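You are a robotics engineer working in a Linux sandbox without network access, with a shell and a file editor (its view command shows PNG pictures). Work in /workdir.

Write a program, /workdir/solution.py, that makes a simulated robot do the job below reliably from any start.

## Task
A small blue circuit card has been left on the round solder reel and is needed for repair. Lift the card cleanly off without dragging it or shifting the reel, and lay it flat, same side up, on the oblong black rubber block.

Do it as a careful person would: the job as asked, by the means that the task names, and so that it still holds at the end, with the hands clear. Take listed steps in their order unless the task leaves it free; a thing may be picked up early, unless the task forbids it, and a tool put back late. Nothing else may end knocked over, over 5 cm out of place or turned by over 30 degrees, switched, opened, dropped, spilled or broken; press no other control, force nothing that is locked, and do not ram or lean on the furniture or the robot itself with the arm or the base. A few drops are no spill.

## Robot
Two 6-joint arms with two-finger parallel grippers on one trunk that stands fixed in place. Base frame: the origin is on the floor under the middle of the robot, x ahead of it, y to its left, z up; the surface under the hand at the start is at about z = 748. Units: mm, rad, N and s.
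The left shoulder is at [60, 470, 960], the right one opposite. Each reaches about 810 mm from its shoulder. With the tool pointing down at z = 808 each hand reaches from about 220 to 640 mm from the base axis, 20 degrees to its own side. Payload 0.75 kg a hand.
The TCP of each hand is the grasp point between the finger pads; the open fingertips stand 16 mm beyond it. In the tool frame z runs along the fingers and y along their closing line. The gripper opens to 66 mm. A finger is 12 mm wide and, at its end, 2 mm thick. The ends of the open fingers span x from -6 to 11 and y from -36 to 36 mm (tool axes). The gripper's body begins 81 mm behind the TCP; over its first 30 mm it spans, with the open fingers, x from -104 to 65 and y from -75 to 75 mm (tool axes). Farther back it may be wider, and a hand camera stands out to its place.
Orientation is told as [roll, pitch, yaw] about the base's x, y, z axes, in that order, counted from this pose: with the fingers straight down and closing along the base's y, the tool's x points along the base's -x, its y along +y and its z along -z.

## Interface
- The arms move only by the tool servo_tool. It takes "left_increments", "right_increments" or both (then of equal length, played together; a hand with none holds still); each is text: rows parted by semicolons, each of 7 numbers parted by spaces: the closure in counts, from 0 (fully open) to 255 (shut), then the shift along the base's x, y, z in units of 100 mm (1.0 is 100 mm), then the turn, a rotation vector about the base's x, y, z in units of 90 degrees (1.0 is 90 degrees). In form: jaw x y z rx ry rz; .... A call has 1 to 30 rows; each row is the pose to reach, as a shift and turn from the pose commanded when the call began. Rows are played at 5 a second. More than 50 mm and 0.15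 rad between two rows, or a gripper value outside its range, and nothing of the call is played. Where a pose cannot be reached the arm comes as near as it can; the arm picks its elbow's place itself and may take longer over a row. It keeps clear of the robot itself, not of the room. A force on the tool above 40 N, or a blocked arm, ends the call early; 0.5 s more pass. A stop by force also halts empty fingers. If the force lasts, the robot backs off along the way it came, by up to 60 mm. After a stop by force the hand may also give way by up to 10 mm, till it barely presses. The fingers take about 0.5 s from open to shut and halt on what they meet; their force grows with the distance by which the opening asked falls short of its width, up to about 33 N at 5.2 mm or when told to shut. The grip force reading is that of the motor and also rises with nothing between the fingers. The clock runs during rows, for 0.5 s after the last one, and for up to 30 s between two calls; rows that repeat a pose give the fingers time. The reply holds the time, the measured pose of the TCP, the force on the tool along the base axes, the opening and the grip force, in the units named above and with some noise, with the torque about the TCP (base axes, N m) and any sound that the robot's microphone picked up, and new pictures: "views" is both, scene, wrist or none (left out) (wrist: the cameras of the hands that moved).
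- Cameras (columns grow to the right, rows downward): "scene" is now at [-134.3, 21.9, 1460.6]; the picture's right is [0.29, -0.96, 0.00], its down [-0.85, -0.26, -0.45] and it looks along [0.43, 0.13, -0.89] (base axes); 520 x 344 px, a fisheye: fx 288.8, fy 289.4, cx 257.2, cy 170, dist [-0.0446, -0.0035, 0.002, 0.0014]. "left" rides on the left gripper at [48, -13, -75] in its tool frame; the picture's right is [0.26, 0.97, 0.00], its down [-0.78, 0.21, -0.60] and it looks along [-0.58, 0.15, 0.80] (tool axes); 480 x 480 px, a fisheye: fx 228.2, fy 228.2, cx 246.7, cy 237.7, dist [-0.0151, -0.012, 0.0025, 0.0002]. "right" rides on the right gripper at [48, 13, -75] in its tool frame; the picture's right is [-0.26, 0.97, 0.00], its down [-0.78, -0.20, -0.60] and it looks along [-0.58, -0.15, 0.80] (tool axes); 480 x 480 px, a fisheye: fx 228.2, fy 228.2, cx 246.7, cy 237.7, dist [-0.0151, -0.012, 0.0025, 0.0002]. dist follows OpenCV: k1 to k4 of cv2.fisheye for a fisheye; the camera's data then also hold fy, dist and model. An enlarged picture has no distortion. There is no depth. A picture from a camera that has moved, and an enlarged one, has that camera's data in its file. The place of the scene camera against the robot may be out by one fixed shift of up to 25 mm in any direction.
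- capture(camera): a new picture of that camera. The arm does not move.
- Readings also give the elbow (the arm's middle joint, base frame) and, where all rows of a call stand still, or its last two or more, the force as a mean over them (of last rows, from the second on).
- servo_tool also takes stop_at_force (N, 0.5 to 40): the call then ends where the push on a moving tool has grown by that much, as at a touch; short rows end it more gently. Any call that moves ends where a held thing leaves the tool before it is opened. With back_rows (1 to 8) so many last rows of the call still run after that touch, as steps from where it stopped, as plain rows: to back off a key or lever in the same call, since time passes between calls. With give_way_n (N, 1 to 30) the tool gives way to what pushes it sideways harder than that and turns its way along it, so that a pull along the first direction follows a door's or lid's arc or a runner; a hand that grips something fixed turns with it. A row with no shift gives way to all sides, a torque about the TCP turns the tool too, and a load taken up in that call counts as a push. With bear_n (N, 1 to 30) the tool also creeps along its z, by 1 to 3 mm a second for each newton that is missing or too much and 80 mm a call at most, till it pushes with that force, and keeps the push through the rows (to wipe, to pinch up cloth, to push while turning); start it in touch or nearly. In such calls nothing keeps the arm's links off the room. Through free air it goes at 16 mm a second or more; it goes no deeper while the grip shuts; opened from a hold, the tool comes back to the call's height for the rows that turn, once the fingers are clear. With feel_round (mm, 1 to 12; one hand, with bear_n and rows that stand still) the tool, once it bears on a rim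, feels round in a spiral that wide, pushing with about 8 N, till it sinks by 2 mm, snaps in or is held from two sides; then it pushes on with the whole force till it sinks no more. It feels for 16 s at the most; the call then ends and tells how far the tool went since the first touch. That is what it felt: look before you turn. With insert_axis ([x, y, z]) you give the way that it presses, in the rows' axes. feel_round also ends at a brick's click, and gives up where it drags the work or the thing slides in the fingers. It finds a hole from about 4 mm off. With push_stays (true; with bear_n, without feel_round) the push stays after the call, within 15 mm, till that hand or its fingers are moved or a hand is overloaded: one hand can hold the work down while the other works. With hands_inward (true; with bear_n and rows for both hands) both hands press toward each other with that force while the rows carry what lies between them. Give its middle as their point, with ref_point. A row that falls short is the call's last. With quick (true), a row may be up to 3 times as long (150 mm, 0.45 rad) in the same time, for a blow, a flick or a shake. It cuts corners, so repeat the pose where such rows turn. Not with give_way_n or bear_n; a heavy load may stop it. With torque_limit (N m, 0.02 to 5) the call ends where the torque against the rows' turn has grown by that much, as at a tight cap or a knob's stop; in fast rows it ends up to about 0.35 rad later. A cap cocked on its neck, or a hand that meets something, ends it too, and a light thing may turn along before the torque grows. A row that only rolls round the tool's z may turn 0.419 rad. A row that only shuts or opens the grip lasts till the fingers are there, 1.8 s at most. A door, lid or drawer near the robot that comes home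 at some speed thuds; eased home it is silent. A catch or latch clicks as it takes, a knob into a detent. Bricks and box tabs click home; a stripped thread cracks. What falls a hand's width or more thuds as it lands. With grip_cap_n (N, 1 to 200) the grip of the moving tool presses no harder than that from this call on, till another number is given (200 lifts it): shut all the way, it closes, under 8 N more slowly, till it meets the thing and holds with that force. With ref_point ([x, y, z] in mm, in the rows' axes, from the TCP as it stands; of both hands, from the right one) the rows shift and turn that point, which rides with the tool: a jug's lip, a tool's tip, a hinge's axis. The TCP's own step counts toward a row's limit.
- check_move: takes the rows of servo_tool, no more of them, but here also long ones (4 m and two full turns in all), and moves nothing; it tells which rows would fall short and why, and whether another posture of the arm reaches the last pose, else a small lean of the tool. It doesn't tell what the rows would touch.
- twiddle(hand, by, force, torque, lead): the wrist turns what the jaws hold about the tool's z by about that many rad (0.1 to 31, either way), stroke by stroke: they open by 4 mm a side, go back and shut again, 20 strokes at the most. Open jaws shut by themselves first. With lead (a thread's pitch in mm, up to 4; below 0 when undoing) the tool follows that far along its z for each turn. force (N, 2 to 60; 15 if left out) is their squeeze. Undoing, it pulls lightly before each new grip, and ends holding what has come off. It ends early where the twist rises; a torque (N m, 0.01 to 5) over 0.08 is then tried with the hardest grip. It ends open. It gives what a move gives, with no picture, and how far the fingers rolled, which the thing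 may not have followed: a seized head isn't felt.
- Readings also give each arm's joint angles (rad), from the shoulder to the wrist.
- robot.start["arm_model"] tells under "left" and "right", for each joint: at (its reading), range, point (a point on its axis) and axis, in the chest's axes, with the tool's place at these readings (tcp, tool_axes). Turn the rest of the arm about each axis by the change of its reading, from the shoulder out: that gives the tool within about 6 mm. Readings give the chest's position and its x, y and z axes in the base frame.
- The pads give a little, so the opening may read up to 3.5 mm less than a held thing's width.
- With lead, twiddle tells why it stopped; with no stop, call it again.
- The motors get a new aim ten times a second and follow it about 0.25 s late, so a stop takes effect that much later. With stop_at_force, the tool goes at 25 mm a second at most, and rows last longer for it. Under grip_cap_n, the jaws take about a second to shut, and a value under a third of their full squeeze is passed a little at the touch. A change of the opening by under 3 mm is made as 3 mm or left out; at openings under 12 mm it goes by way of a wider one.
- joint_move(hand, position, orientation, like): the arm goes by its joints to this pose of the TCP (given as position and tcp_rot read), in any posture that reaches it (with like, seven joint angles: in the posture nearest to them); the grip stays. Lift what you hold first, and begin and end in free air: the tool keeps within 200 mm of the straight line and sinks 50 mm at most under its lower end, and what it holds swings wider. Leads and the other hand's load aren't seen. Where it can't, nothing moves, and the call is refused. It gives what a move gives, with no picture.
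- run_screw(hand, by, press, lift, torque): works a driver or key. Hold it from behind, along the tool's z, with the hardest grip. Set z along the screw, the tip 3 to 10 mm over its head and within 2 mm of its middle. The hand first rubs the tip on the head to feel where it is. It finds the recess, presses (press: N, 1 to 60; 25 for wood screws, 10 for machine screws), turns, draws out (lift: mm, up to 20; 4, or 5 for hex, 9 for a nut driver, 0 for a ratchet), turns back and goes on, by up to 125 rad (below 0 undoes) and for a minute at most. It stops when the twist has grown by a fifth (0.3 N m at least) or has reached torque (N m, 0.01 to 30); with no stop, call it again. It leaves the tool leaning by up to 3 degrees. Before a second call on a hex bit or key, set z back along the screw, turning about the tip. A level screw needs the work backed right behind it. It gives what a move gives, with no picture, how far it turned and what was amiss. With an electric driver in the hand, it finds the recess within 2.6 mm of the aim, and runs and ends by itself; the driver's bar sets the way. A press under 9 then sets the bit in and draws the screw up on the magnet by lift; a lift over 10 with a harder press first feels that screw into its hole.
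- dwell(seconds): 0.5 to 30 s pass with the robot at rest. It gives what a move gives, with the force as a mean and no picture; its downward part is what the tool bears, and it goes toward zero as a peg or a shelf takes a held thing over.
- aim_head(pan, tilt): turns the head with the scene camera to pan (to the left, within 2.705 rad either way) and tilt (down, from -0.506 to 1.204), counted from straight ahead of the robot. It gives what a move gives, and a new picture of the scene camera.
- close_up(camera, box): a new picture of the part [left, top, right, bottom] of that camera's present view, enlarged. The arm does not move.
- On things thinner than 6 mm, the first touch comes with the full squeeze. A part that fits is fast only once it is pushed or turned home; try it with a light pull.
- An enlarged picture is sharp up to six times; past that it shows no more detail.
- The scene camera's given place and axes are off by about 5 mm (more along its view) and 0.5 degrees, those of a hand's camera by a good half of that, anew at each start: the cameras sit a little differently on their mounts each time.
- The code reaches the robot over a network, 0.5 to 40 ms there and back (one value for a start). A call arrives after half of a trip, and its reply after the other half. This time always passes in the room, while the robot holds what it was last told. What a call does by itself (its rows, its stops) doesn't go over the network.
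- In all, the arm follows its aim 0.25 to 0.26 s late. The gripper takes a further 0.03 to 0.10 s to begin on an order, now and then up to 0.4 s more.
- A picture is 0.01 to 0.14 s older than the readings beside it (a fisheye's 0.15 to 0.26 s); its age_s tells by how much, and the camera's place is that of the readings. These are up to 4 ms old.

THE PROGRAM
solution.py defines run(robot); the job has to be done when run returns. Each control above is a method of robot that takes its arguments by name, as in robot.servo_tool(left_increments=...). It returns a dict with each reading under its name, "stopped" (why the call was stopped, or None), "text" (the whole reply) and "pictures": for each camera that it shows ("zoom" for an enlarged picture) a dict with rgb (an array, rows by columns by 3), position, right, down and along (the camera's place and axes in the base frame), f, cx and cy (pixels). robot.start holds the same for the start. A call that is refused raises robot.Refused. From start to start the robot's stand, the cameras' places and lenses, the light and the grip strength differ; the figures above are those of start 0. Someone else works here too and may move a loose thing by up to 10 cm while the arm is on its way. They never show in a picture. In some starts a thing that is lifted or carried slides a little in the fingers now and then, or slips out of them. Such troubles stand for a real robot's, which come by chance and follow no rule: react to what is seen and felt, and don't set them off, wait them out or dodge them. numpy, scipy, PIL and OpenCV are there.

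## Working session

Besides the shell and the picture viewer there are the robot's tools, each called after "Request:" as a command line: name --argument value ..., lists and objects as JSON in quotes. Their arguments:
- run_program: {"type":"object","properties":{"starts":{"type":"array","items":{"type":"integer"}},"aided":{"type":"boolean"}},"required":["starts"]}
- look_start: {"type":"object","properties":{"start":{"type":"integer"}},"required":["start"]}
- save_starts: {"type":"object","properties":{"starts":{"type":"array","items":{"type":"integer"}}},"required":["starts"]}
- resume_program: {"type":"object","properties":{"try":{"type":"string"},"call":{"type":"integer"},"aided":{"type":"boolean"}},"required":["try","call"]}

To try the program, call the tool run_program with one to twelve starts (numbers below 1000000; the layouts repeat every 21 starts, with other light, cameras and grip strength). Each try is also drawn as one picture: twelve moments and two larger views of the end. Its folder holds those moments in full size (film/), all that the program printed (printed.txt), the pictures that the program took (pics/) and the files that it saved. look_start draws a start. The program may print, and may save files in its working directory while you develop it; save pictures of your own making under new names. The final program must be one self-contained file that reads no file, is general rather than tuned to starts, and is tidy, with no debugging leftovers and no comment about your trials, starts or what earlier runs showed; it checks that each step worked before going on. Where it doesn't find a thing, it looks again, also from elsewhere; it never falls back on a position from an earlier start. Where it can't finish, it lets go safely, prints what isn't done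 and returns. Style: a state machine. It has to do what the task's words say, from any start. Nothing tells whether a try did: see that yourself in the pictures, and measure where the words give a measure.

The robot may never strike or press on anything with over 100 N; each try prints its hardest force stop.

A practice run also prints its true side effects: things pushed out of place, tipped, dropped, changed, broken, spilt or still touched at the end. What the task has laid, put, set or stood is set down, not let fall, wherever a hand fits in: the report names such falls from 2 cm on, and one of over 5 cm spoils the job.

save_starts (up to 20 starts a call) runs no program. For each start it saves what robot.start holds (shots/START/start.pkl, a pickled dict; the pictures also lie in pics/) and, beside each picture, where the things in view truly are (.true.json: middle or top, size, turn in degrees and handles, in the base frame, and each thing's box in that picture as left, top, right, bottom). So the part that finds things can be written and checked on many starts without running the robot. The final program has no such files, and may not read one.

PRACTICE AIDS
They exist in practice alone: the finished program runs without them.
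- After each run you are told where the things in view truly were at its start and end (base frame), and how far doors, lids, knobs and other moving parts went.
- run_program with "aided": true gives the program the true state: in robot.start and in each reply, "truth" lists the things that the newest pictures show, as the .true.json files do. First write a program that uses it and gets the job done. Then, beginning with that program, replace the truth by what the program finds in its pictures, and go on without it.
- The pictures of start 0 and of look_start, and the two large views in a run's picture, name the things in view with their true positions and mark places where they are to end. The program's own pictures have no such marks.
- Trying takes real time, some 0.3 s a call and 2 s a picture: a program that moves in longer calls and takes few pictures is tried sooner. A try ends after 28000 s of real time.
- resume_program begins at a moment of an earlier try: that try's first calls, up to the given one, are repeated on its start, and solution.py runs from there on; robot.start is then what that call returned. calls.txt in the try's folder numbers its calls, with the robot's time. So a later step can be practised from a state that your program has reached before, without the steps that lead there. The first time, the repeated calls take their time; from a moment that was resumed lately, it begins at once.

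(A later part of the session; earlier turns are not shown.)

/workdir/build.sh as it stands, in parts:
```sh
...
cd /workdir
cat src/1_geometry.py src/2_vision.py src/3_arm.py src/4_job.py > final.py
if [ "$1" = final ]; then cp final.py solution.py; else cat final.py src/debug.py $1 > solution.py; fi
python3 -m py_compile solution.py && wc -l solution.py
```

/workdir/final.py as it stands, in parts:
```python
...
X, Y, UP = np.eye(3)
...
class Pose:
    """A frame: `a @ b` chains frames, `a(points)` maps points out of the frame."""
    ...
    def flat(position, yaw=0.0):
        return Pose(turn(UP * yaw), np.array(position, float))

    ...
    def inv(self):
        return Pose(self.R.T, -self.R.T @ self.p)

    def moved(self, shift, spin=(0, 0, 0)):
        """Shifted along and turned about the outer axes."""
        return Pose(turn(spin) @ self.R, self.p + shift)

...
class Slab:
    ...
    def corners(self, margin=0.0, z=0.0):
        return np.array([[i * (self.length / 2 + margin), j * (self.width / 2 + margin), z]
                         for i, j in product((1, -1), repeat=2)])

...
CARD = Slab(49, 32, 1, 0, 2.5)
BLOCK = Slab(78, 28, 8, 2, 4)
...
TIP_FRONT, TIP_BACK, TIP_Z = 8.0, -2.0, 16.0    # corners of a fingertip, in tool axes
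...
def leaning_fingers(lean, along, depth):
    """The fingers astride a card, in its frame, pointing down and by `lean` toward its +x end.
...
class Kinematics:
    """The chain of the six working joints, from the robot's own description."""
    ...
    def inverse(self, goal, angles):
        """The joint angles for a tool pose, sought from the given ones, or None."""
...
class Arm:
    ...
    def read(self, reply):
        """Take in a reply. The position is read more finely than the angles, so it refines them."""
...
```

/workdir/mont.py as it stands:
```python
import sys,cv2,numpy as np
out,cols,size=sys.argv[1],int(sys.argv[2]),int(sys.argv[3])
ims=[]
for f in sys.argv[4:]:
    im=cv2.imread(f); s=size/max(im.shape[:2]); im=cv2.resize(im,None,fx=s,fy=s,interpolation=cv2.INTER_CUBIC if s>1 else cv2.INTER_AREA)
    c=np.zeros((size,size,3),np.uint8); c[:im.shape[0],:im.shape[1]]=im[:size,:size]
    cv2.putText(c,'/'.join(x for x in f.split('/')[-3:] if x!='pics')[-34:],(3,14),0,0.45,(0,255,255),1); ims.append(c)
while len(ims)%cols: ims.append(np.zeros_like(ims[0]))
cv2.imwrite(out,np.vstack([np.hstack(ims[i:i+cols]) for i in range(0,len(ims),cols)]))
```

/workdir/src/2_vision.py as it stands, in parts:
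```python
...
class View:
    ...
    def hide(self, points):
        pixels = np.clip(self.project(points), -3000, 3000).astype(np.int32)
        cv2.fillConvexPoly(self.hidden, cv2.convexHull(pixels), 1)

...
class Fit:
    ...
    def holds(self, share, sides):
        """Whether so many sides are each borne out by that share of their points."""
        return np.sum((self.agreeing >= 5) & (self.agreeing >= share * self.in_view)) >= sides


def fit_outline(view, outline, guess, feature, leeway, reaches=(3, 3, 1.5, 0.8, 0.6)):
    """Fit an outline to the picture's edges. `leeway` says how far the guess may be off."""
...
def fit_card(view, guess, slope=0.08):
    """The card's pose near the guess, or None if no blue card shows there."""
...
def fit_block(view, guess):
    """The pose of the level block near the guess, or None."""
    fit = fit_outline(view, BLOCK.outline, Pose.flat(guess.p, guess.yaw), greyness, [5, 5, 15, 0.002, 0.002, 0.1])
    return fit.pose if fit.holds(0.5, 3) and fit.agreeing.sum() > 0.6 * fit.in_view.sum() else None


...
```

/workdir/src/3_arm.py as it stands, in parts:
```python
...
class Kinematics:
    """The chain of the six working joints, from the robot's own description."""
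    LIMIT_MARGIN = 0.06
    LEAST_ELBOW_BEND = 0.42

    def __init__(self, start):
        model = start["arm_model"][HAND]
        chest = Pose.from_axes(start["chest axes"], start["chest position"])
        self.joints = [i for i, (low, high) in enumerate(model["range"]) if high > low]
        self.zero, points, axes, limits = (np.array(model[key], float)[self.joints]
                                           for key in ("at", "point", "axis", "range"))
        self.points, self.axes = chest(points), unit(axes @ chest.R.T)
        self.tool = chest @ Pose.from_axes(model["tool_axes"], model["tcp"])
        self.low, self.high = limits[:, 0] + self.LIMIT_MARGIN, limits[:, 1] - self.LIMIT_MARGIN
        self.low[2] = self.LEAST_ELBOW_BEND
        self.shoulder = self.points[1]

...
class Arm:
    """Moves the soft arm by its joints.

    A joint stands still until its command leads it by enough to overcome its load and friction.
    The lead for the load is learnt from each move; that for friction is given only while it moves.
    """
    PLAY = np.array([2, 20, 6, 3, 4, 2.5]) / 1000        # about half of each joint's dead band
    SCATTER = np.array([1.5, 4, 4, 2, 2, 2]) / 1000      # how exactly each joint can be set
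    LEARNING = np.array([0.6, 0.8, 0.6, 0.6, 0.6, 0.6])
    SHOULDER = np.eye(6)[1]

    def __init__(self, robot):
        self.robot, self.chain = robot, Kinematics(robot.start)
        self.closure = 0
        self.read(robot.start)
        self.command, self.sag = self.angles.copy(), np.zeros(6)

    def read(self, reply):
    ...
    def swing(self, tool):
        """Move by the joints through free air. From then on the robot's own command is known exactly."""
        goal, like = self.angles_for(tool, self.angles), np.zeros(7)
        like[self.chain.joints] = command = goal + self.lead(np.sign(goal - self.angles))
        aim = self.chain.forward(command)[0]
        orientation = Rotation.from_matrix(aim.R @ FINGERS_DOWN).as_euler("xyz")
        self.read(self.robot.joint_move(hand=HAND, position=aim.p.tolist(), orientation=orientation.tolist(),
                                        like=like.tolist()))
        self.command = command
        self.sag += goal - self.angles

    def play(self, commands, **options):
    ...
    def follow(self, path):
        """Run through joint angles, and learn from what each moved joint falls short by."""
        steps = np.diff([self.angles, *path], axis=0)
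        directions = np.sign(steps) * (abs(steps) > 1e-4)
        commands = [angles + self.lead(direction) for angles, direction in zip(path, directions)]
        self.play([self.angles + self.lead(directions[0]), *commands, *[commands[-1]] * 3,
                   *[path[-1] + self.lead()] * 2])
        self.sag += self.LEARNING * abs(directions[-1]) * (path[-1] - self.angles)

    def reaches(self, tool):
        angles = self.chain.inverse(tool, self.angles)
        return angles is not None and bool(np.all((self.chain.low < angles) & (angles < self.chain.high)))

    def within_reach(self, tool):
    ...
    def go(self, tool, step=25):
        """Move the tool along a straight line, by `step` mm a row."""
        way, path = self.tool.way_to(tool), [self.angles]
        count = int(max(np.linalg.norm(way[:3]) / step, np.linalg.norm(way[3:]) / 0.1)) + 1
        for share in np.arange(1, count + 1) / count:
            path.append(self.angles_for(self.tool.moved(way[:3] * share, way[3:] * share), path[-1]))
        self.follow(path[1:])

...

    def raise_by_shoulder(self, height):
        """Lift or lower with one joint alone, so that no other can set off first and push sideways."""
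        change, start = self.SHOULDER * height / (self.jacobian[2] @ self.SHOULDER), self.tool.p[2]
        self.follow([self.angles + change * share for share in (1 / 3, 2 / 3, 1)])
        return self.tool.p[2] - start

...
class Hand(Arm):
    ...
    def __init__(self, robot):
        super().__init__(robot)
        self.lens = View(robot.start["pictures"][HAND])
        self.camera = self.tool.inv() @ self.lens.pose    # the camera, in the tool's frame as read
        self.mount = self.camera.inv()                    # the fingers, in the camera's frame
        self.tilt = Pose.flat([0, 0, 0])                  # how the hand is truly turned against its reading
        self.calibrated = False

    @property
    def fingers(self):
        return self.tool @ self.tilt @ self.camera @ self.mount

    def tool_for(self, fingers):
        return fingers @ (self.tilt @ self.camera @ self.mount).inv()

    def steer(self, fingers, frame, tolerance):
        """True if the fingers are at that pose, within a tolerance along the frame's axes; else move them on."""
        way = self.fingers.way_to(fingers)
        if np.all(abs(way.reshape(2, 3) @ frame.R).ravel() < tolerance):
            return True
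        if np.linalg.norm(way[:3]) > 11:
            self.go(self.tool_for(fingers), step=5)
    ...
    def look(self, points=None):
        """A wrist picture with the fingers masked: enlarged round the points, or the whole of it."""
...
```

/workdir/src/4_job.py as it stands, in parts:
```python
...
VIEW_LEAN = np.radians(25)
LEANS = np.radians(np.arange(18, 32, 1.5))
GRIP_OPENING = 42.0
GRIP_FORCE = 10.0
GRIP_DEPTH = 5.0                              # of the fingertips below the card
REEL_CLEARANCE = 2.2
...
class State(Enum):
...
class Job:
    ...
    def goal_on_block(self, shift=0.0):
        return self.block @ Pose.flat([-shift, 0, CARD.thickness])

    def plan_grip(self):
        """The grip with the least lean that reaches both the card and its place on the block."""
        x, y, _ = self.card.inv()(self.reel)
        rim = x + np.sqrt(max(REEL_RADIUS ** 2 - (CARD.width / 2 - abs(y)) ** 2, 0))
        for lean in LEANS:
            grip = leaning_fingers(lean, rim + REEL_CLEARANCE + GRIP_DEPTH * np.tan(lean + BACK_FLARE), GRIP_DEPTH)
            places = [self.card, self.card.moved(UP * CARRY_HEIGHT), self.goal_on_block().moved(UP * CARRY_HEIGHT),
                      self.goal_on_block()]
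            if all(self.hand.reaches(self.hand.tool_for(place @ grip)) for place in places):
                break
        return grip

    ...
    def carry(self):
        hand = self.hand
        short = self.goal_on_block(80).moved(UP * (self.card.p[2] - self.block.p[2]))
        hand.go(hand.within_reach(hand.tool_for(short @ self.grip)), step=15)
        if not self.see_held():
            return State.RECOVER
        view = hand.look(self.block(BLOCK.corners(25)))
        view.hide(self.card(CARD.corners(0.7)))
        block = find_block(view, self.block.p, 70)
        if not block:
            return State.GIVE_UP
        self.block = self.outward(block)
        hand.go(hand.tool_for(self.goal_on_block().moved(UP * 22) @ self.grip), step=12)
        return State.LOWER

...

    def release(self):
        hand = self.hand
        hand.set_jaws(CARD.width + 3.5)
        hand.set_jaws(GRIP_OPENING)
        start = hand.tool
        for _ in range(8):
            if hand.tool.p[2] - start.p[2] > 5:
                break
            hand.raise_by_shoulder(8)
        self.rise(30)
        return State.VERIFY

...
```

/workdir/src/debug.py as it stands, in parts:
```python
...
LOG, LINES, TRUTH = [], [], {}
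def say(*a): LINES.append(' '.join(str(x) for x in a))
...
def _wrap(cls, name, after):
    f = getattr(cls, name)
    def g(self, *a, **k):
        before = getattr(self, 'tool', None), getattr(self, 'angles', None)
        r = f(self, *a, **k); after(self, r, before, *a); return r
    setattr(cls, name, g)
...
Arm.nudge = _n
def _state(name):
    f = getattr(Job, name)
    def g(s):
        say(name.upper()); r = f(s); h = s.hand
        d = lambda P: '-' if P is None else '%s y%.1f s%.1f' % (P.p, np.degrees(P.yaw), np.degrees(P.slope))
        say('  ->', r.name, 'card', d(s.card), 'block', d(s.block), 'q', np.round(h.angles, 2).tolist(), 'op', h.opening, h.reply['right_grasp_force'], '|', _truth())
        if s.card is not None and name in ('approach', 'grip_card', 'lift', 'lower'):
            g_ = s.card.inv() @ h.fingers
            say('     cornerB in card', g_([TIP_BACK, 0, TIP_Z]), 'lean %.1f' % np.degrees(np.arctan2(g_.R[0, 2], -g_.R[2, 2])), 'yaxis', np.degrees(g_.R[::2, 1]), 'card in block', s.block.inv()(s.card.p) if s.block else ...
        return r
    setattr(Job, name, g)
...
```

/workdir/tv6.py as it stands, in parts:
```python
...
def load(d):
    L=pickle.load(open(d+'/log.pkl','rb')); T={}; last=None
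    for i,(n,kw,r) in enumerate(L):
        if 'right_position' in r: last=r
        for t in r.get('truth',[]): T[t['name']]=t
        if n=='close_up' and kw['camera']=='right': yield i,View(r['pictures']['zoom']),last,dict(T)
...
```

```bash
cd /workdir && cat > e2.py <<'EOF'
import pickle,sys,numpy as np
np.set_printoptions(suppress=True,linewidth=200,precision=2,floatmode='fixed')
out=pickle.load(open(sys.argv[1]+'/out.pkl','rb'))
for tag,t,c,q,tau,p in out:
    if tag in('far','near'): q0=q; p0=p; print(q)
    print('%-6s %5.1f'%(tag,t),'lead',np.round((c-q)*1e3).astype(int),'dq',np.round((q-q0)*1e3).astype(int),'tau',tau,'p',np.round(p-p0,1))
EOF
python3 e2.py $(ls -d runs/* | tail -1)
```

```text
[0.97 1.10 0.48 0.24 1.34 2.34]
far      9.2 lead [ -1 -25 -13   2   1  -3] dq [0 0 0 0 0 0] tau [ 0.54  2.56  2.90 -0.22  2.27  0.01] p [0.00 0.00 0.00]
dwell   10.2 lead [ -1 -25 -11   2   0  -3] dq [ 0  0 -1  0  0  0] tau [ 0.71  2.56  2.72 -0.11  2.03  0.02] p [0.10 0.10 0.20]
dwell   11.2 lead [ -1 -25 -11   2   0  -3] dq [ 0  0 -2  0  0  0] tau [ 0.02  2.47  2.57 -0.31  1.88 -0.01] p [0.20 0.10 0.40]
dwell   12.2 lead [ -1 -25 -11   2   0  -3] dq [ 0  0 -2  0  1  0] tau [ 0.48  1.86  2.13 -0.20  1.69 -0.05] p [0.40 0.00 0.60]
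dwell   13.2 lead [ -1 -25 -10   2  -1  -3] dq [ 0  0 -3  0  2  0] tau [ 0.61  1.77  1.94 -0.15  1.49 -0.01] p [0.40 0.00 0.80]
dwell   14.2 lead [ -1 -25  -9   2  -1  -3] dq [-1  0 -3  0  1  0] tau [ 0.16  1.23  1.40 -0.15  1.10 -0.02] p [0.50 0.10 1.00]
dwell   15.3 lead [ -1 -25  -9   2   0  -3] dq [-1  0 -3  0  1  0] tau [ 0.21  1.39  1.41 -0.17  1.01 -0.01] p [0.60 0.10 1.10]
dwell   16.3 lead [ -1 -25  -9   2   0  -3] dq [ 0  0 -4  0  0  0] tau [ 0.85  0.95  1.11  0.07  0.90 -0.01] p [0.60 0.40 1.40]
dwell   17.3 lead [ -1 -25  -8   2   0  -3] dq [ 0  0 -5  0  1  0] tau [ 0.94  1.09  1.19  0.09  0.92 -0.01] p [0.70 0.50 1.50]
still   18.2 lead [ -1 -25  -8   2   0  -3] dq [-1  0 -5  0  1  0] tau [ 0.68  1.49  1.36 -0.03  0.88 -0.04] p [0.70 0.50 1.60]
still   19.1 lead [ -1 -25  -7   2   0  -3] dq [-1  0 -6  0  1  0] tau [ 0.51  0.86  0.95 -0.05  0.73 -0.02] p [0.80 0.50 1.70]
still   20.1 lead [ -1 -25  -7   2   0  -3] dq [-1  0 -6  0  1  0] tau [ 0.11  0.37  0.59 -0.11  0.58 -0.01] p [0.80 0.50 1.80]
still   21.0 lead [  0 -25  -7   2   0  -3] dq [-1  0 -6  0  1  0] tau [ 0.27  0.53  0.60 -0.06  0.45  0.01] p [0.90 0.50 1.90]
still   21.9 lead [  0 -25  -7   2   0  -3] dq [-1  0 -6  0  1  0] tau [0.72 0.91 0.79 0.05 0.48 0.01] p [0.90 0.50 1.90]
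still   22.8 lead [ -1 -25  -7   2  -1  -3] dq [ 0  0 -5  0  1  0] tau [0.42 0.15 0.38 0.02 0.42 0.00] p [0.60 0.50 1.80]
still   23.8 lead [ -1 -25  -7   2  -1  -3] dq [-1  0 -5  0  1  0] tau [ 0.47  0.55  0.57 -0.01  0.41 -0.03] p [0.70 0.50 1.90]
still   24.7 lead [ -1 -25  -7   2   0  -3] dq [ 0  0 -6  0  1  0] tau [ 0.12 -0.06  0.10 -0.02  0.17  0.00] p [0.70 0.60 1.90]
still   25.6 lead [ -1 -25  -7   2   0  -3] dq [ 0  0 -6  0  1  0] tau [ 0.48  0.28  0.26  0.01  0.18 -0.00] p [0.70 0.60 2.00]
still   26.5 lead [ -1 -24  -7   2   0  -3] dq [ 0  0 -5  0  1  0] tau [-0.61  0.53  0.50 -0.30  0.31 -0.01] p [0.70 0.60 2.00]
sh      27.4 lead [  0 -31  -9   0   0  -2] dq [-1  2 -4  2  0 -1] tau [-1.20 -2.53 -4.49 -0.11 -4.48 -0.01] p [ 0.60  0.20 -0.00]
sh      28.4 lead [  0 -27 -25   0  12   2] dq [ -1   2  12   2 -11  -5] tau [-0.70 -3.80 -5.81  0.15 -5.34 -0.01] p [ 0.10 -0.50 -5.00]
sh      29.3 lead [  0 -28  -7   2   1   2] dq [-1 -1 -5  0 -1 -5] tau [ 0.45  1.40  1.62  0.05  1.27 -0.00] p [1.20 0.70 2.50]
sh      30.2 lead [  0 -26  -8   2   7   0] dq [-1  1 -4  0 -6 -3] tau [-1.07 -3.23 -4.46  0.13 -3.93  0.01] p [1.70 1.10 1.00]
sh      31.1 lead [  0 -28 -11   2   4   2] dq [-1 -1 -2  0 -4 -5] tau [ 0.51  3.93  4.75 -0.21  3.86 -0.04] p [1.30 0.60 1.30]
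sh      32.0 lead [  0 -26 -18   2  10   0] dq [-1  1  5  0 -9 -3] tau [-1.24 -3.77 -5.24  0.16 -4.59  0.02] p [ 1.00  0.20 -2.00]
sh      33.0 lead [  0 -27  -8   2   3   0] dq [-1 -2 -4  0 -2 -3] tau [ 0.44  4.29  5.04 -0.18  4.04  0.04] p [1.40 0.80 2.70]
sh      33.9 lead [  0 -27 -22   2  11   0] dq [ -1   2   9   0 -11  -3] tau [-1.76 -3.49 -5.39 -0.01 -4.99  0.05] p [ 0.80 -0.40 -4.00]
roll    34.8 lead [  0 -24  -2   2  -1  -6] dq [ -1  -1 -11   0   2 -17] tau [-0.76 -3.63 -4.21  0.11 -3.32  0.01] p [1.40 1.20 4.40]
roll    35.7 lead [  0 -22  -6   2  -1   5] dq [-1 -3 -7  0  2 -8] tau [ 1.95  3.90  5.15  0.24  4.49 -0.03] p [1.10 0.80 4.10]
roll    36.6 lead [  0 -22  -5   2  -1 -10] dq [ -1  -3  -7   0   2 -13] tau [1.58 3.58 5.20 0.18 4.81 0.03] p [1.20 0.80 4.20]
roll    37.6 lead [  0 -23  10   3 -10   2] dq [ -1  -2 -23  -1  11  -5] tau [ 0.51  1.98  4.12 -0.04  4.46 -0.02] p [1.90 1.70 8.80]
roll    38.5 lead [  0 -24   6   2  -6  -4] dq [ -1  -1 -19   0   7 -19] tau [ 0.66  1.02  1.83 -0.02  1.85 -0.03] p [1.70 1.60 6.80]
roll    39.4 lead [  0 -28 -15   2   6   3] dq [-1  3  2  0 -6 -6] tau [-1.54 -3.41 -5.05  0.03 -4.59 -0.01] p [ 0.80 -0.10 -2.60]
roll    40.3 lead [  0 -28 -16   2   7  -1] dq [ -1   3   3   0  -6 -22] tau [-1.01 -3.10 -4.95  0.04 -4.66  0.00] p [ 0.80 -0.10 -2.60]
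roll    41.3 lead [  0 -24  -6   2  -1   0] dq [-1 -1 -6  0  2 -3] tau [ 1.14  4.36  5.56 -0.23  4.72 -0.03] p [0.90 0.50 2.50]
[0.84 0.73 1.18 0.30 1.04 2.10]
near    43.8 lead [  0 -27 -10   2   4   3] dq [0 0 0 0 0 0] tau [ 0.24  2.56  2.90 -0.37  1.09 -0.04] p [0.00 0.00 0.00]
dwell   44.8 lead [  0 -27  -9   2   2   3] dq [ 0  0 -1  0  2  0] tau [ 0.36  2.33  3.69 -0.43  1.81 -0.07] p [-0.10 -0.00  0.20]
dwell   45.8 lead [ -1 -27  -8   2   3   3] dq [ 0  0 -2  0  2  0] tau [ 0.24  2.24  3.26 -0.33  1.52 -0.03] p [0.00 0.20 0.50]
dwell   46.8 lead [  0 -27  -8   2   3   3] dq [ 0  0 -2  0  1  0] tau [ 0.99  1.64  2.89 -0.09  1.51  0.01] p [0.20 0.20 0.60]
dwell   47.8 lead [  0 -27  -7   2   2   3] dq [ 0  0 -3  0  2  0] tau [ 0.06  2.89  3.34 -0.48  1.35 -0.07] p [0.30 0.30 0.90]
dwell   48.8 lead [ -1 -27  -7   3   2   3] dq [ 0  0 -3 -1  2  0] tau [ 0.44  1.79  2.47 -0.20  1.13 -0.04] p [0.30 0.50 1.10]
dwell   49.9 lead [ -1 -27  -6   3   1   3] dq [ 0  0 -4 -1  3  0] tau [ 0.23  1.90  2.52 -0.32  1.11 -0.05] p [0.30 0.60 1.40]
dwell   50.9 lead [ -1 -26  -5   3   1   3] dq [ 0  0 -5 -1  3  0] tau [ 0.57  0.96  1.65 -0.13  0.82 -0.06] p [0.30 0.70 1.60]
dwell   51.9 lead [ -1 -26  -5   3   1   3] dq [ 0 -1 -5 -1  4  0] tau [-0.54  1.13  1.63 -0.41  0.71 -0.03] p [0.30 0.70 1.80]
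still   52.8 lead [ -1 -26  -5   3   1   3] dq [ 0 -1 -5  0  3  0] tau [ 0.58  0.90  1.53 -0.08  0.76 -0.02] p [0.40 0.80 1.90]
still   53.7 lead [ -1 -26  -5   3   1   3] dq [ 0  0 -5  0  3  0] tau [ 0.40  1.32  1.76 -0.15  0.79 -0.00] p [0.50 0.90 1.90]
still   54.6 lead [ -1 -26  -5   3   1   3] dq [ 0 -1 -5  0  3  0] tau [ 0.24  0.97  1.31 -0.12  0.56 -0.03] p [0.50 0.90 2.00]
still   55.6 lead [ -1 -26  -4   3   1   3] dq [ 0 -1 -6  0  3  0] tau [ 0.46  1.13  1.29 -0.10  0.52 -0.05] p [0.50 1.00 2.10]
still   56.5 lead [ -1 -26  -4   3   0   3] dq [ 0 -1 -6 -1  4  0] tau [-0.35  1.10  1.10 -0.29  0.33 -0.03] p [0.50 1.00 2.20]
still   57.4 lead [ -1 -26  -3   3   0   3] dq [ 1 -1 -6 -1  4  0] tau [ 0.38  0.82  0.88 -0.05  0.32 -0.02] p [0.50 1.10 2.30]
still   58.3 lead [ -1 -26  -3   3   0   3] dq [ 1 -1 -6 -1  4  0] tau [ 0.34  0.59  0.87 -0.09  0.41 -0.06] p [0.50 1.10 2.30]
still   59.3 lead [ -1 -26  -3   3   1   3] dq [ 0 -1 -7 -1  4  0] tau [ 0.36  0.97  0.93 -0.04  0.30 -0.01] p [0.60 1.10 2.40]
still   60.2 lead [ -1 -26  -3   3   1   3] dq [ 1 -1 -7  0  3  0] tau [-0.13  0.62  0.62 -0.18  0.15 -0.04] p [0.60 1.30 2.50]
still   61.1 lead [ -1 -26  -3   3   1   3] dq [ 1 -1 -7  0  3  0] tau [-0.57  0.54  0.60 -0.30  0.16 -0.04] p [0.60 1.30 2.50]
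sh      62.0 lead [ -1 -30  -2   3  -7  -1] dq [ 1 -1 -8  0 11  4] tau [ 0.71  2.61  4.72 -0.35  2.58  0.00] p [-0.30  0.70  2.90]
sh      63.0 lead [ -1 -26  -1   3  -6  -1] dq [ 1 -1 -9  0 11  4] tau [ 0.40  1.05  0.59  0.02  0.23 -0.01] p [-0.20  0.90  3.00]
sh      63.9 lead [ -1 -30   0   3  -7  -1] dq [  1  -1 -10  -1  11   4] tau [ 1.14  3.04  5.03 -0.27  2.69 -0.01] p [-0.10  0.90  3.20]
sh      64.8 lead [ -1 -26   0   3  -7  -1] dq [  1  -1 -10   0  11   4] tau [-0.55 -0.94 -2.20  0.04 -1.20 -0.01] p [0.10 1.10 3.30]
sh      65.7 lead [ -1 -30   1   3  -7  -1] dq [  1  -1 -11   0  11   4] tau [ 0.26  0.62  0.73 -0.04  0.27 -0.02] p [0.20 1.10 3.40]
sh      66.7 lead [ -1 -26   1   3  -7  -1] dq [  1  -1 -11   0  11   4] tau [-0.08 -0.75 -1.15  0.07 -0.49 -0.03] p [0.20 1.10 3.40]
sh      67.6 lead [ -1 -30   1   2  -7  -1] dq [  0  -1 -10   0  11   4] tau [ 0.64  2.74  4.31 -0.30  2.20  0.01] p [0.30 1.00 3.50]
sh      68.5 lead [  0 -26   1   2  -7  -1] dq [  0  -1 -11   0  11   4] tau [-0.85 -0.84 -1.16 -0.09 -0.45  0.00] p [0.40 1.00 3.60]
roll    69.4 lead [ -1 -25   0   2  -2   0] dq [  0  -1 -10   0   6 -17] tau [-0.16 -1.81 -3.49  0.37 -1.93  0.00] p [1.00 1.60 3.90]
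roll    70.3 lead [ -1 -25   0   2  -2   6] dq [  0  -1 -10   0   7  -3] tau [-0.19 -0.67 -2.11  0.12 -1.33 -0.05] p [0.90 1.50 3.80]
roll    71.3 lead [  0 -26   0   2  -2  -3] dq [  0  -1 -10   0   6 -14] tau [ 0.14 -0.90 -2.23  0.22 -1.35  0.01] p [1.00 1.50 3.70]
roll    72.2 lead [  0 -25  -1   2  -1   3] dq [ 0 -1 -9  0  6  0] tau [-0.03 -1.34 -2.50  0.25 -1.35 -0.04] p [0.90 1.40 3.60]
roll    73.1 lead [  0 -25  -2   0   0   2] dq [  0  -2  -8   2   4 -19] tau [ 0.20 -0.09 -0.35 -0.04 -0.38 -0.04] p [0.80 1.60 3.60]
roll    74.0 lead [  0 -25  -2   0   0   8] dq [ 0 -2 -8  2  5 -5] tau [-0.61 -1.42 -2.72  0.16 -1.54  0.00] p [0.80 1.50 3.60]
roll    75.0 lead [  0 -25  -2   0   0  -2] dq [  0  -2  -8   2   4 -15] tau [ 0.26 -1.33 -2.62  0.32 -1.49  0.00] p [0.90 1.50 3.50]
roll    75.9 lead [  0 -25  -3   0   0   4] dq [ 0 -2 -7  2  4 -1] tau [-0.28 -1.32 -2.53  0.17 -1.46 -0.03] p [0.80 1.40 3.40]
```

```bash
cd /workdir && python3 mont.py v/a.png 2 560 $(ls runs/014_start1/pics/*zoom.png | tail -2) $(ls runs/014_start2/pics/*zoom.png | tail -2); cat tv.py; sed -n 1,40p tv6.py
```

```text
import pickle,glob,time,sys
exec(open('src/1_geometry.py').read()); exec(open('src/2_vision.py').read())
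np.set_printoptions(suppress=True,linewidth=200,precision=2)
CN,BN,RN='blue spare phone board','black hard rubber block','solder reel'
def tool_pose(r,hand='right'): return Pose(Rotation.from_euler('xyz',r[hand+'_tcp_rot']).as_matrix()@np.diag([-1.,1,-1]),np.array(r[hand+'_position'],float))
if __name__=='__main__':
  for d in sorted(glob.glob('runs/00[67]_*')):
    log={l[0]:l for l in pickle.load(open(d+'/log.pkl','rb'))}
    s=d[9:].ljust(8); t0=time.time()
    l=log['hoverzoom']; v=View(l[3]['pictures']['zoom']); T=tool_pose(log['hover'][3]); C=np.array(l[4][CN]['centre']); B=np.array(l[4][BN]['centre'])+[0,0,4]
    f=find_fingers(v,T); mount=v.pose.inv()@f; s+='fing %s t%.1f '%((T.inv()@f).p,time.time()-t0)
    for tag in ('hover','near'):
        v=View(log[tag+'zoom'][3]['pictures']['zoom'])
        for p in finger_pieces(66): v.hide((v.pose@mount)(p))
        t0=time.time(); c=find_card(v,C,70).facing(Y); t1=time.time(); r=find_reel(v,c)
        s+='| reel %s t%.1f %.1f'%(None if r is None else c.inv()(r)[:2],t1-t0,time.time()-t1)
    for tag in ('hover','survey'):
        v=View(log[tag][3]['pictures']['right'])
        for p in finger_pieces(66): v.hide((v.pose@mount)(p))
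        t0=time.time(); c=find_card(v,C,120); b=find_block(v,B,120)
        s+='| %s %s t%.1f'%(None if c is None else np.round(c.p-C),None if b is None else np.round(b.p-B),time.time()-t0)
    print(s)
from tv import *
import sys
def load(d):
    L=pickle.load(open(d+'/log.pkl','rb')); T={}; last=None
    for i,(n,kw,r) in enumerate(L):
        if 'right_position' in r: last=r
        for t in r.get('truth',[]): T[t['name']]=t
        if n=='close_up' and kw['camera']=='right': yield i,View(r['pictures']['zoom']),last,dict(T)
def edges(v,outline,pose,feature,im,k):
    sides=outline(pose.inv()(v.pose.p)); pts,out,al=(np.concatenate([np.broadcast_to(s[i],s[0].shape) for s in sides]) for i in range(3))
    e,n,found,vis=find_edges(v,pose(pts),out@pose.R.T,al@pose.R.T,0.8,feature)
    for u,f,s in zip(e,found,vis):
        if s: cv2.circle(im,tuple(np.int32(np.round((u*k+(k-1)/2)*8))),8,(0,255,255) if f else (255,0,255),-1,cv2.LINE_AA,3)
    for u in v.project(pose(pts)): cv2.circle(im,tuple(np.int32(np.round((u*k+(k-1)/2)*8))),4,(0,255,0),-1,cv2.LINE_AA,3)
if __name__=='__main__':
  ims=[]; mount=None
  for i,v,last,T in load('runs/011_start0'):
    if i==10: mount=v.pose.inv()@find_fingers(v,tool_pose(last))
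    if i<32: continue
    C=np.array(T[CN]['centre']); B=np.array(T[BN]['centre'])+[0,0,4]
    for p in finger_pieces(31.4): v.hide((v.pose@mount)(p))
    c=find_card(v,C,60)
    if c is None: c=(v.pose@mount)@leaning_fingers(.32,19.2,.5).inv()
    spin=turn(np.cross(c.R[:,2],UP)); W=Pose(spin,c.p-spin@c.p); v.pose=W@v.pose; c=W@c
    v.hide(c(CARD.corners(0.7)))
    f=fit_outline(v,BLOCK.outline,Pose.flat(B+c.p-C,np.radians(101)),greyness,[5,5,15,.002,.002,.1])
    print(i,'card-block',c.p-f.pose.p,'true',C-B,f.agreeing,f.in_view,np.degrees(f.pose.yaw-c.facing(Y).yaw))
    im=cv2.resize(cv2.convertScaleAbs(v.rgb.astype(np.uint8)[...,::-1],alpha=1.5),None,fx=2,fy=2); im[cv2.resize(v.hidden,None,fx=2,fy=2)>0,2]//=2
    edges(v,BLOCK.outline,f.pose,greyness,im,2); ims.append(im[160:900,270:750])
  cv2.imwrite('v/a.png',np.hstack(ims[-3:]))
```

View /workdir/v/a.png

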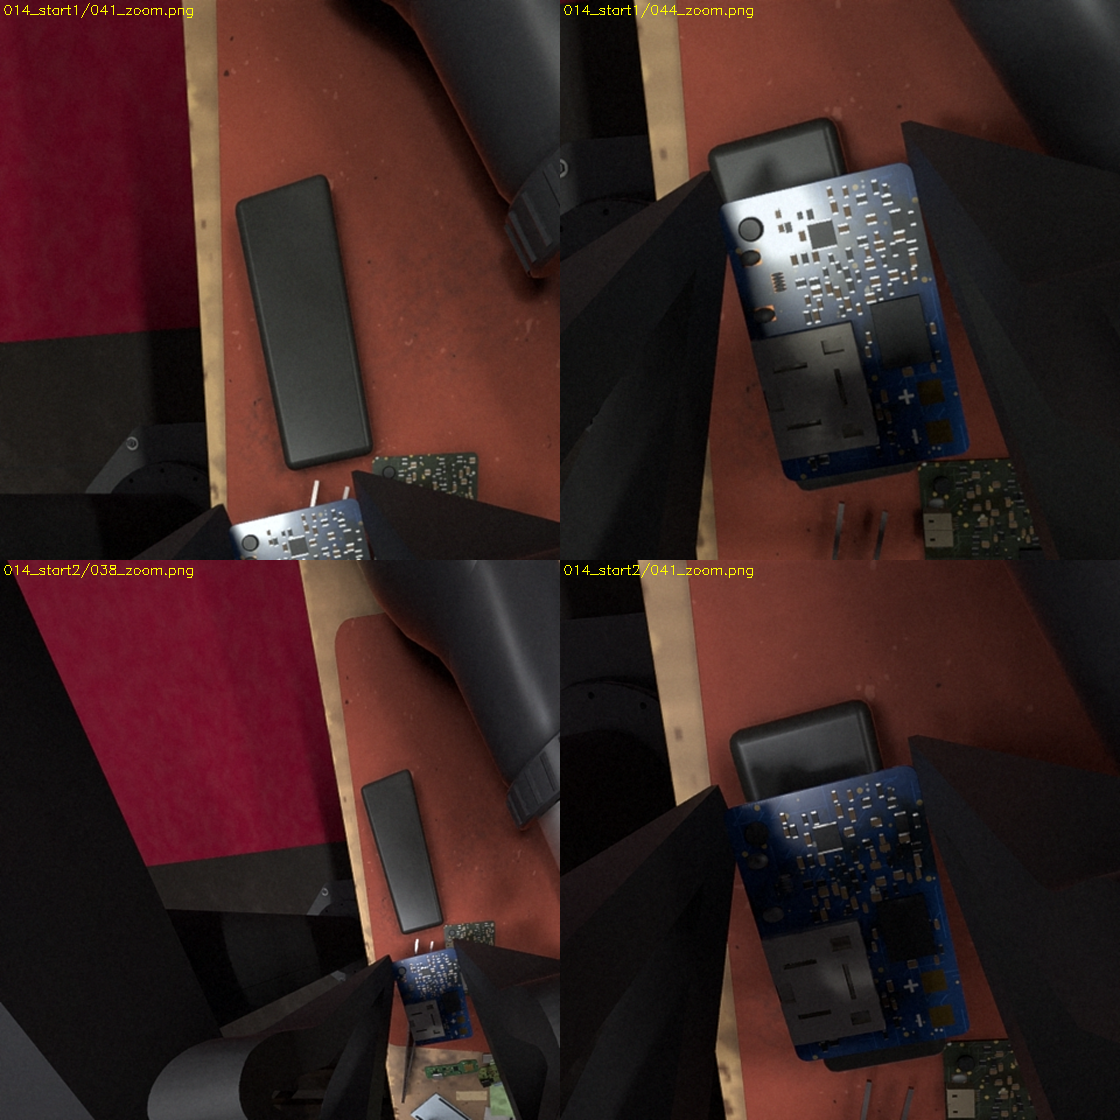

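```bash
cd /workdir && cat > e3.py <<'EOF'
import pickle
exec(open('final.py').read())
np.set_printoptions(suppress=True,linewidth=200,precision=2)
st=pickle.load(open('shots/0/start.pkl','rb')); K=Kinematics(st); print(K.low,K.high,K.shoulder)
q0=np.array([0.9,1,0.8,0.3,1.1,2.3])
for n,(c,b) in dict(A=((478,-15),(385,75)),B=((429,34),(335,125)),C=((429,-16),(335,75))).items():
    for lean in (0,10,18,22,26,30,34,38):
        g=leaning_fingers(np.radians(lean),20,5); s='%s %d '%(n,lean)
        for P in (Pose.flat([*c,788],np.radians(88)),Pose.flat([*b,771],np.radians(100)),Pose.flat([*b,795],np.radians(100))):
            q=K.inverse(P@g,q0); s+=' %s'%(None if q is None else q[2:])
        print(s,'body z',np.round((P@g)([-104,0,-81])[2]-24))
EOF
python3 e3.py
```

```text
[-2.99 -1.76  0.42 -2.99 -1.77 -2.99] [2.99 1.16 3.05 2.99 2.14 2.99] [  59.91 -469.91  960.  ]
A 0  None None None body z 862.0
A 10  None None None body z 843.0
A 18  [0.72 0.24 1.13 2.31] [0.44 0.23 1.24 2.33] [0.41 0.22 1.3  2.34] body z 826.0
A 22  [0.84 0.31 1.03 2.24] [0.64 0.3  1.1  2.26] [0.63 0.29 1.14 2.27] body z 817.0
A 26  [0.94 0.4  0.94 2.16] [0.77 0.38 0.99 2.18] [0.76 0.37 1.03 2.2 ] body z 807.0
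A 30  [1.02 0.5  0.86 2.06] [0.87 0.48 0.9  2.09] [0.86 0.47 0.94 2.11] body z 798.0
A 34  [1.09 0.62 0.8  1.95] [0.95 0.59 0.83 1.98] [0.95 0.57 0.86 2.01] body z 788.0
A 38  [1.15 0.75 0.75 1.82] [1.02 0.72 0.77 1.86] [1.02 0.69 0.81 1.89] body z 779.0
B 0  None None None body z 862.0
B 10  None None None body z 843.0
B 18  [0.67 0.21 1.13 2.44] None None body z 826.0
B 22  [0.81 0.27 1.01 2.37] None None body z 817.0
B 26  [0.92 0.36 0.9  2.29] [0.54 0.32 1.06 2.35] [0.53 0.31 1.1  2.37] body z 807.0
B 30  [1.02 0.45 0.81 2.2 ] [0.7  0.41 0.93 2.26] [0.7  0.4  0.97 2.28] body z 798.0
B 34  [1.1  0.57 0.73 2.08] [0.81 0.52 0.83 2.16] [0.82 0.5  0.86 2.19] body z 788.0
B 38  [1.16 0.71 0.67 1.94] [0.9  0.64 0.75 2.04] [0.91 0.62 0.78 2.07] body z 779.0
C 0  [0.36 0.   1.55 2.51] None None body z 862.0
C 10  [0.85 0.12 1.17 2.44] [0.51 0.11 1.3  2.46] [0.49 0.11 1.36 2.47] body z 843.0
C 18  [1.06 0.25 0.96 2.32] [0.83 0.23 1.03 2.36] [0.82 0.23 1.08 2.37] body z 826.0
C 22  [1.14 0.33 0.87 2.25] [0.94 0.31 0.93 2.28] [0.93 0.3  0.97 2.3 ] body z 817.0
C 26  [1.21 0.43 0.79 2.15] [1.03 0.4  0.84 2.2 ] [1.03 0.39 0.88 2.22] body z 807.0
C 30  [1.28 0.54 0.72 2.04] [1.11 0.51 0.76 2.09] [1.11 0.49 0.8  2.12] body z 798.0
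C 34  [1.34 0.68 0.66 1.9 ] [1.18 0.64 0.7  1.96] [1.18 0.61 0.73 2.  ] body z 788.0
C 38  [1.39 0.84 0.62 1.74] [1.23 0.79 0.65 1.81] [1.24 0.75 0.68 1.86] body z 779.0
```

```bash
cd /workdir && python3 - <<'EOF'
s=open('src/3_arm.py').read()
s=s.replace('''    LEARNING = np.array([0.6, 0.8, 0.6, 0.6, 0.6, 0.6])
''','''    LEARNING = np.array([0.4, 0.7, 0.3, 0.3, 0.3, 0.3])
''')
s=s.replace('''        """Run through joint angles, and learn from what each moved joint falls short by."""''','''        """Run through joint angles, and learn from what each joint falls short by."""''')
s=s.replace('''        self.sag += self.LEARNING * abs(directions[-1]) * (path[-1] - self.angles)
''','''        self.sag += self.LEARNING * (path[-1] - self.angles)
''')
s=s.replace('''        self.sag += goal - self.angles
''','''        self.sag += np.maximum(self.LEARNING, self.SHOULDER) * (goal - self.angles)
''')
s=s.replace('''    def reaches(self, tool):
        angles = self.chain.inverse(tool, self.angles)
        return angles is not None and bool(np.all((self.chain.low < angles) & (angles < self.chain.high)))
''','''    def reaches(self, tool, bend=0.5):
        """Whether the arm gets there with its elbow bent so much. The straighter it is, the more it wavers."""
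        angles = self.chain.inverse(tool, self.angles)
        return angles is not None and angles[2] > bend and all((self.chain.low < angles) & (angles < self.chain.high))
''')
s=s.replace('''    LEAST_ELBOW_BEND = 0.42
''','').replace('''        self.low[2] = self.LEAST_ELBOW_BEND
''','')
s=s.replace('''    def raise_by_shoulder(self, height):''','''    @property
    def arc(self):
        """The tool's way for each mm that the shoulder alone lifts it."""
        return self.jacobian[:3] @ self.SHOULDER / (self.jacobian[2] @ self.SHOULDER)

    def raise_by_shoulder(self, height):''')
open('src/3_arm.py','w').write(s)

s=open('src/4_job.py').read()
s=s.replace("LEANS = np.radians(np.arange(18, 32, 1.5))","LEANS = np.radians(np.arange(18, 31, 1.5))\nEASY_BEND = 0.72                              # of the elbow, for fine work")
s=s.replace("GRIP_DEPTH = 5.0 ","GRIP_DEPTH = 4.5 ")
s=s.replace("self.hand.reaches(self.hand.tool_for(place @ grip))","self.hand.reaches(self.hand.tool_for(place @ grip), EASY_BEND)")
a=s.index("        hand.go(hand.tool_for(self.goal_on_block().moved(UP * 22)"); b=s.index("    def release(self):")
s=s[:a]+'''        hand.go(hand.tool_for(self.goal_on_block(35).moved(UP * 20) @ self.grip), step=12)
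        if not self.see_both():
            return State.GIVE_UP
        hand.go(hand.tool_for(self.goal_on_block().moved(hand.arc * 13) @ self.grip), step=8)
        return State.LOWER

    def see_both(self):
        hand = self.hand
        self.card = hand.fingers @ self.grip.inv()
        view = hand.look(np.vstack([self.block(BLOCK.corners(12)), self.card(CARD.corners(8))]))
        self.card = fit_card(view, self.card) or self.card
        self.grip = self.card.inv() @ hand.fingers
        view.hide(self.card(CARD.corners(0.7)))
        block = track_block(view, self.block)
        self.block = block or self.block
        return block

    def lower(self):
        hand = self.hand
        for _ in range(5):
            if not self.see_both():
                return State.GIVE_UP
            gap = np.clip(self.card.p[2] - self.goal_on_block().p[2], 7, 13)
            if hand.steer(self.goal_on_block().moved(hand.arc * gap) @ self.grip, self.block, [3, 1.3, 3, 0.05, 0.05, 0.05]):
                break
        for _ in range(8):
            gap = self.card.p[2] - self.goal_on_block().p[2]
            if gap < 1.2:
                break
            sunk = -hand.raise_by_shoulder(-max(gap - 3, min(gap, 3)))
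            self.see_both()
            if gap < 4 and sunk < 0.5:
                break
        return State.RELEASE

'''+s[b:]
open('src/4_job.py','w').write(s)

s=open('src/2_vision.py').read()
s=s.replace('''    return fit.pose if fit.holds(0.5, 3) and fit.agreeing.sum() > 0.6 * fit.in_view.sum() else None
''','''    return fit.pose if fit.holds(0.6, 3) and fit.agreeing.sum() > 0.6 * fit.in_view.sum() else None


def track_block(view, last):
    """The pose of a block that is mostly hidden, within a few mm of where it last was, or None."""
    fits = [fit_outline(view, BLOCK.outline, Pose.flat(last([dx, dy, 0]), last.yaw), greyness,
                        [5, 5, 2, 0.002, 0.002, 0.03], reaches=(2.5, 1.5, 0.8, 0.6))
            for dx, dy in ((0, 0), (0, 4), (0, -4), (4, 0), (-4, 0))]
    fit = max(fits, key=lambda each: 2 * each.agreeing.sum() - each.in_view.sum())
    return fit.pose if fit.holds(0.5, 2) and fit.agreeing.sum() > 0.6 * fit.in_view.sum() else None
''')
open('src/2_vision.py','w').write(s)
s=open('src/debug.py').read()
s=s.replace("def _state(name):","""_wrap(Job, 'see_both', lambda s, r, b: say('      both', r is not None, 'card in block', s.block.inv()(s.card.p) - [0, 0, 1], 'true', Pose.flat(np.array(TRUTH['black hard rubber block']['centre']) + [0, 0, 5.5], np.radians(TRUTH['black hard rubber block']['yaw'] + 180)).inv()(TRUTH['blue spare phone board']['centre']) if TRUTH else '', 'block', s.block.p, 'B', s.grip([TIP_BACK, 0, TIP_Z]), 'slope %.1f' % np.degrees(s.card.slope)))
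def _state(name):""")
open('src/debug.py','w').write(s)
EOF
./build.sh
```

```text
976 solution.py
```

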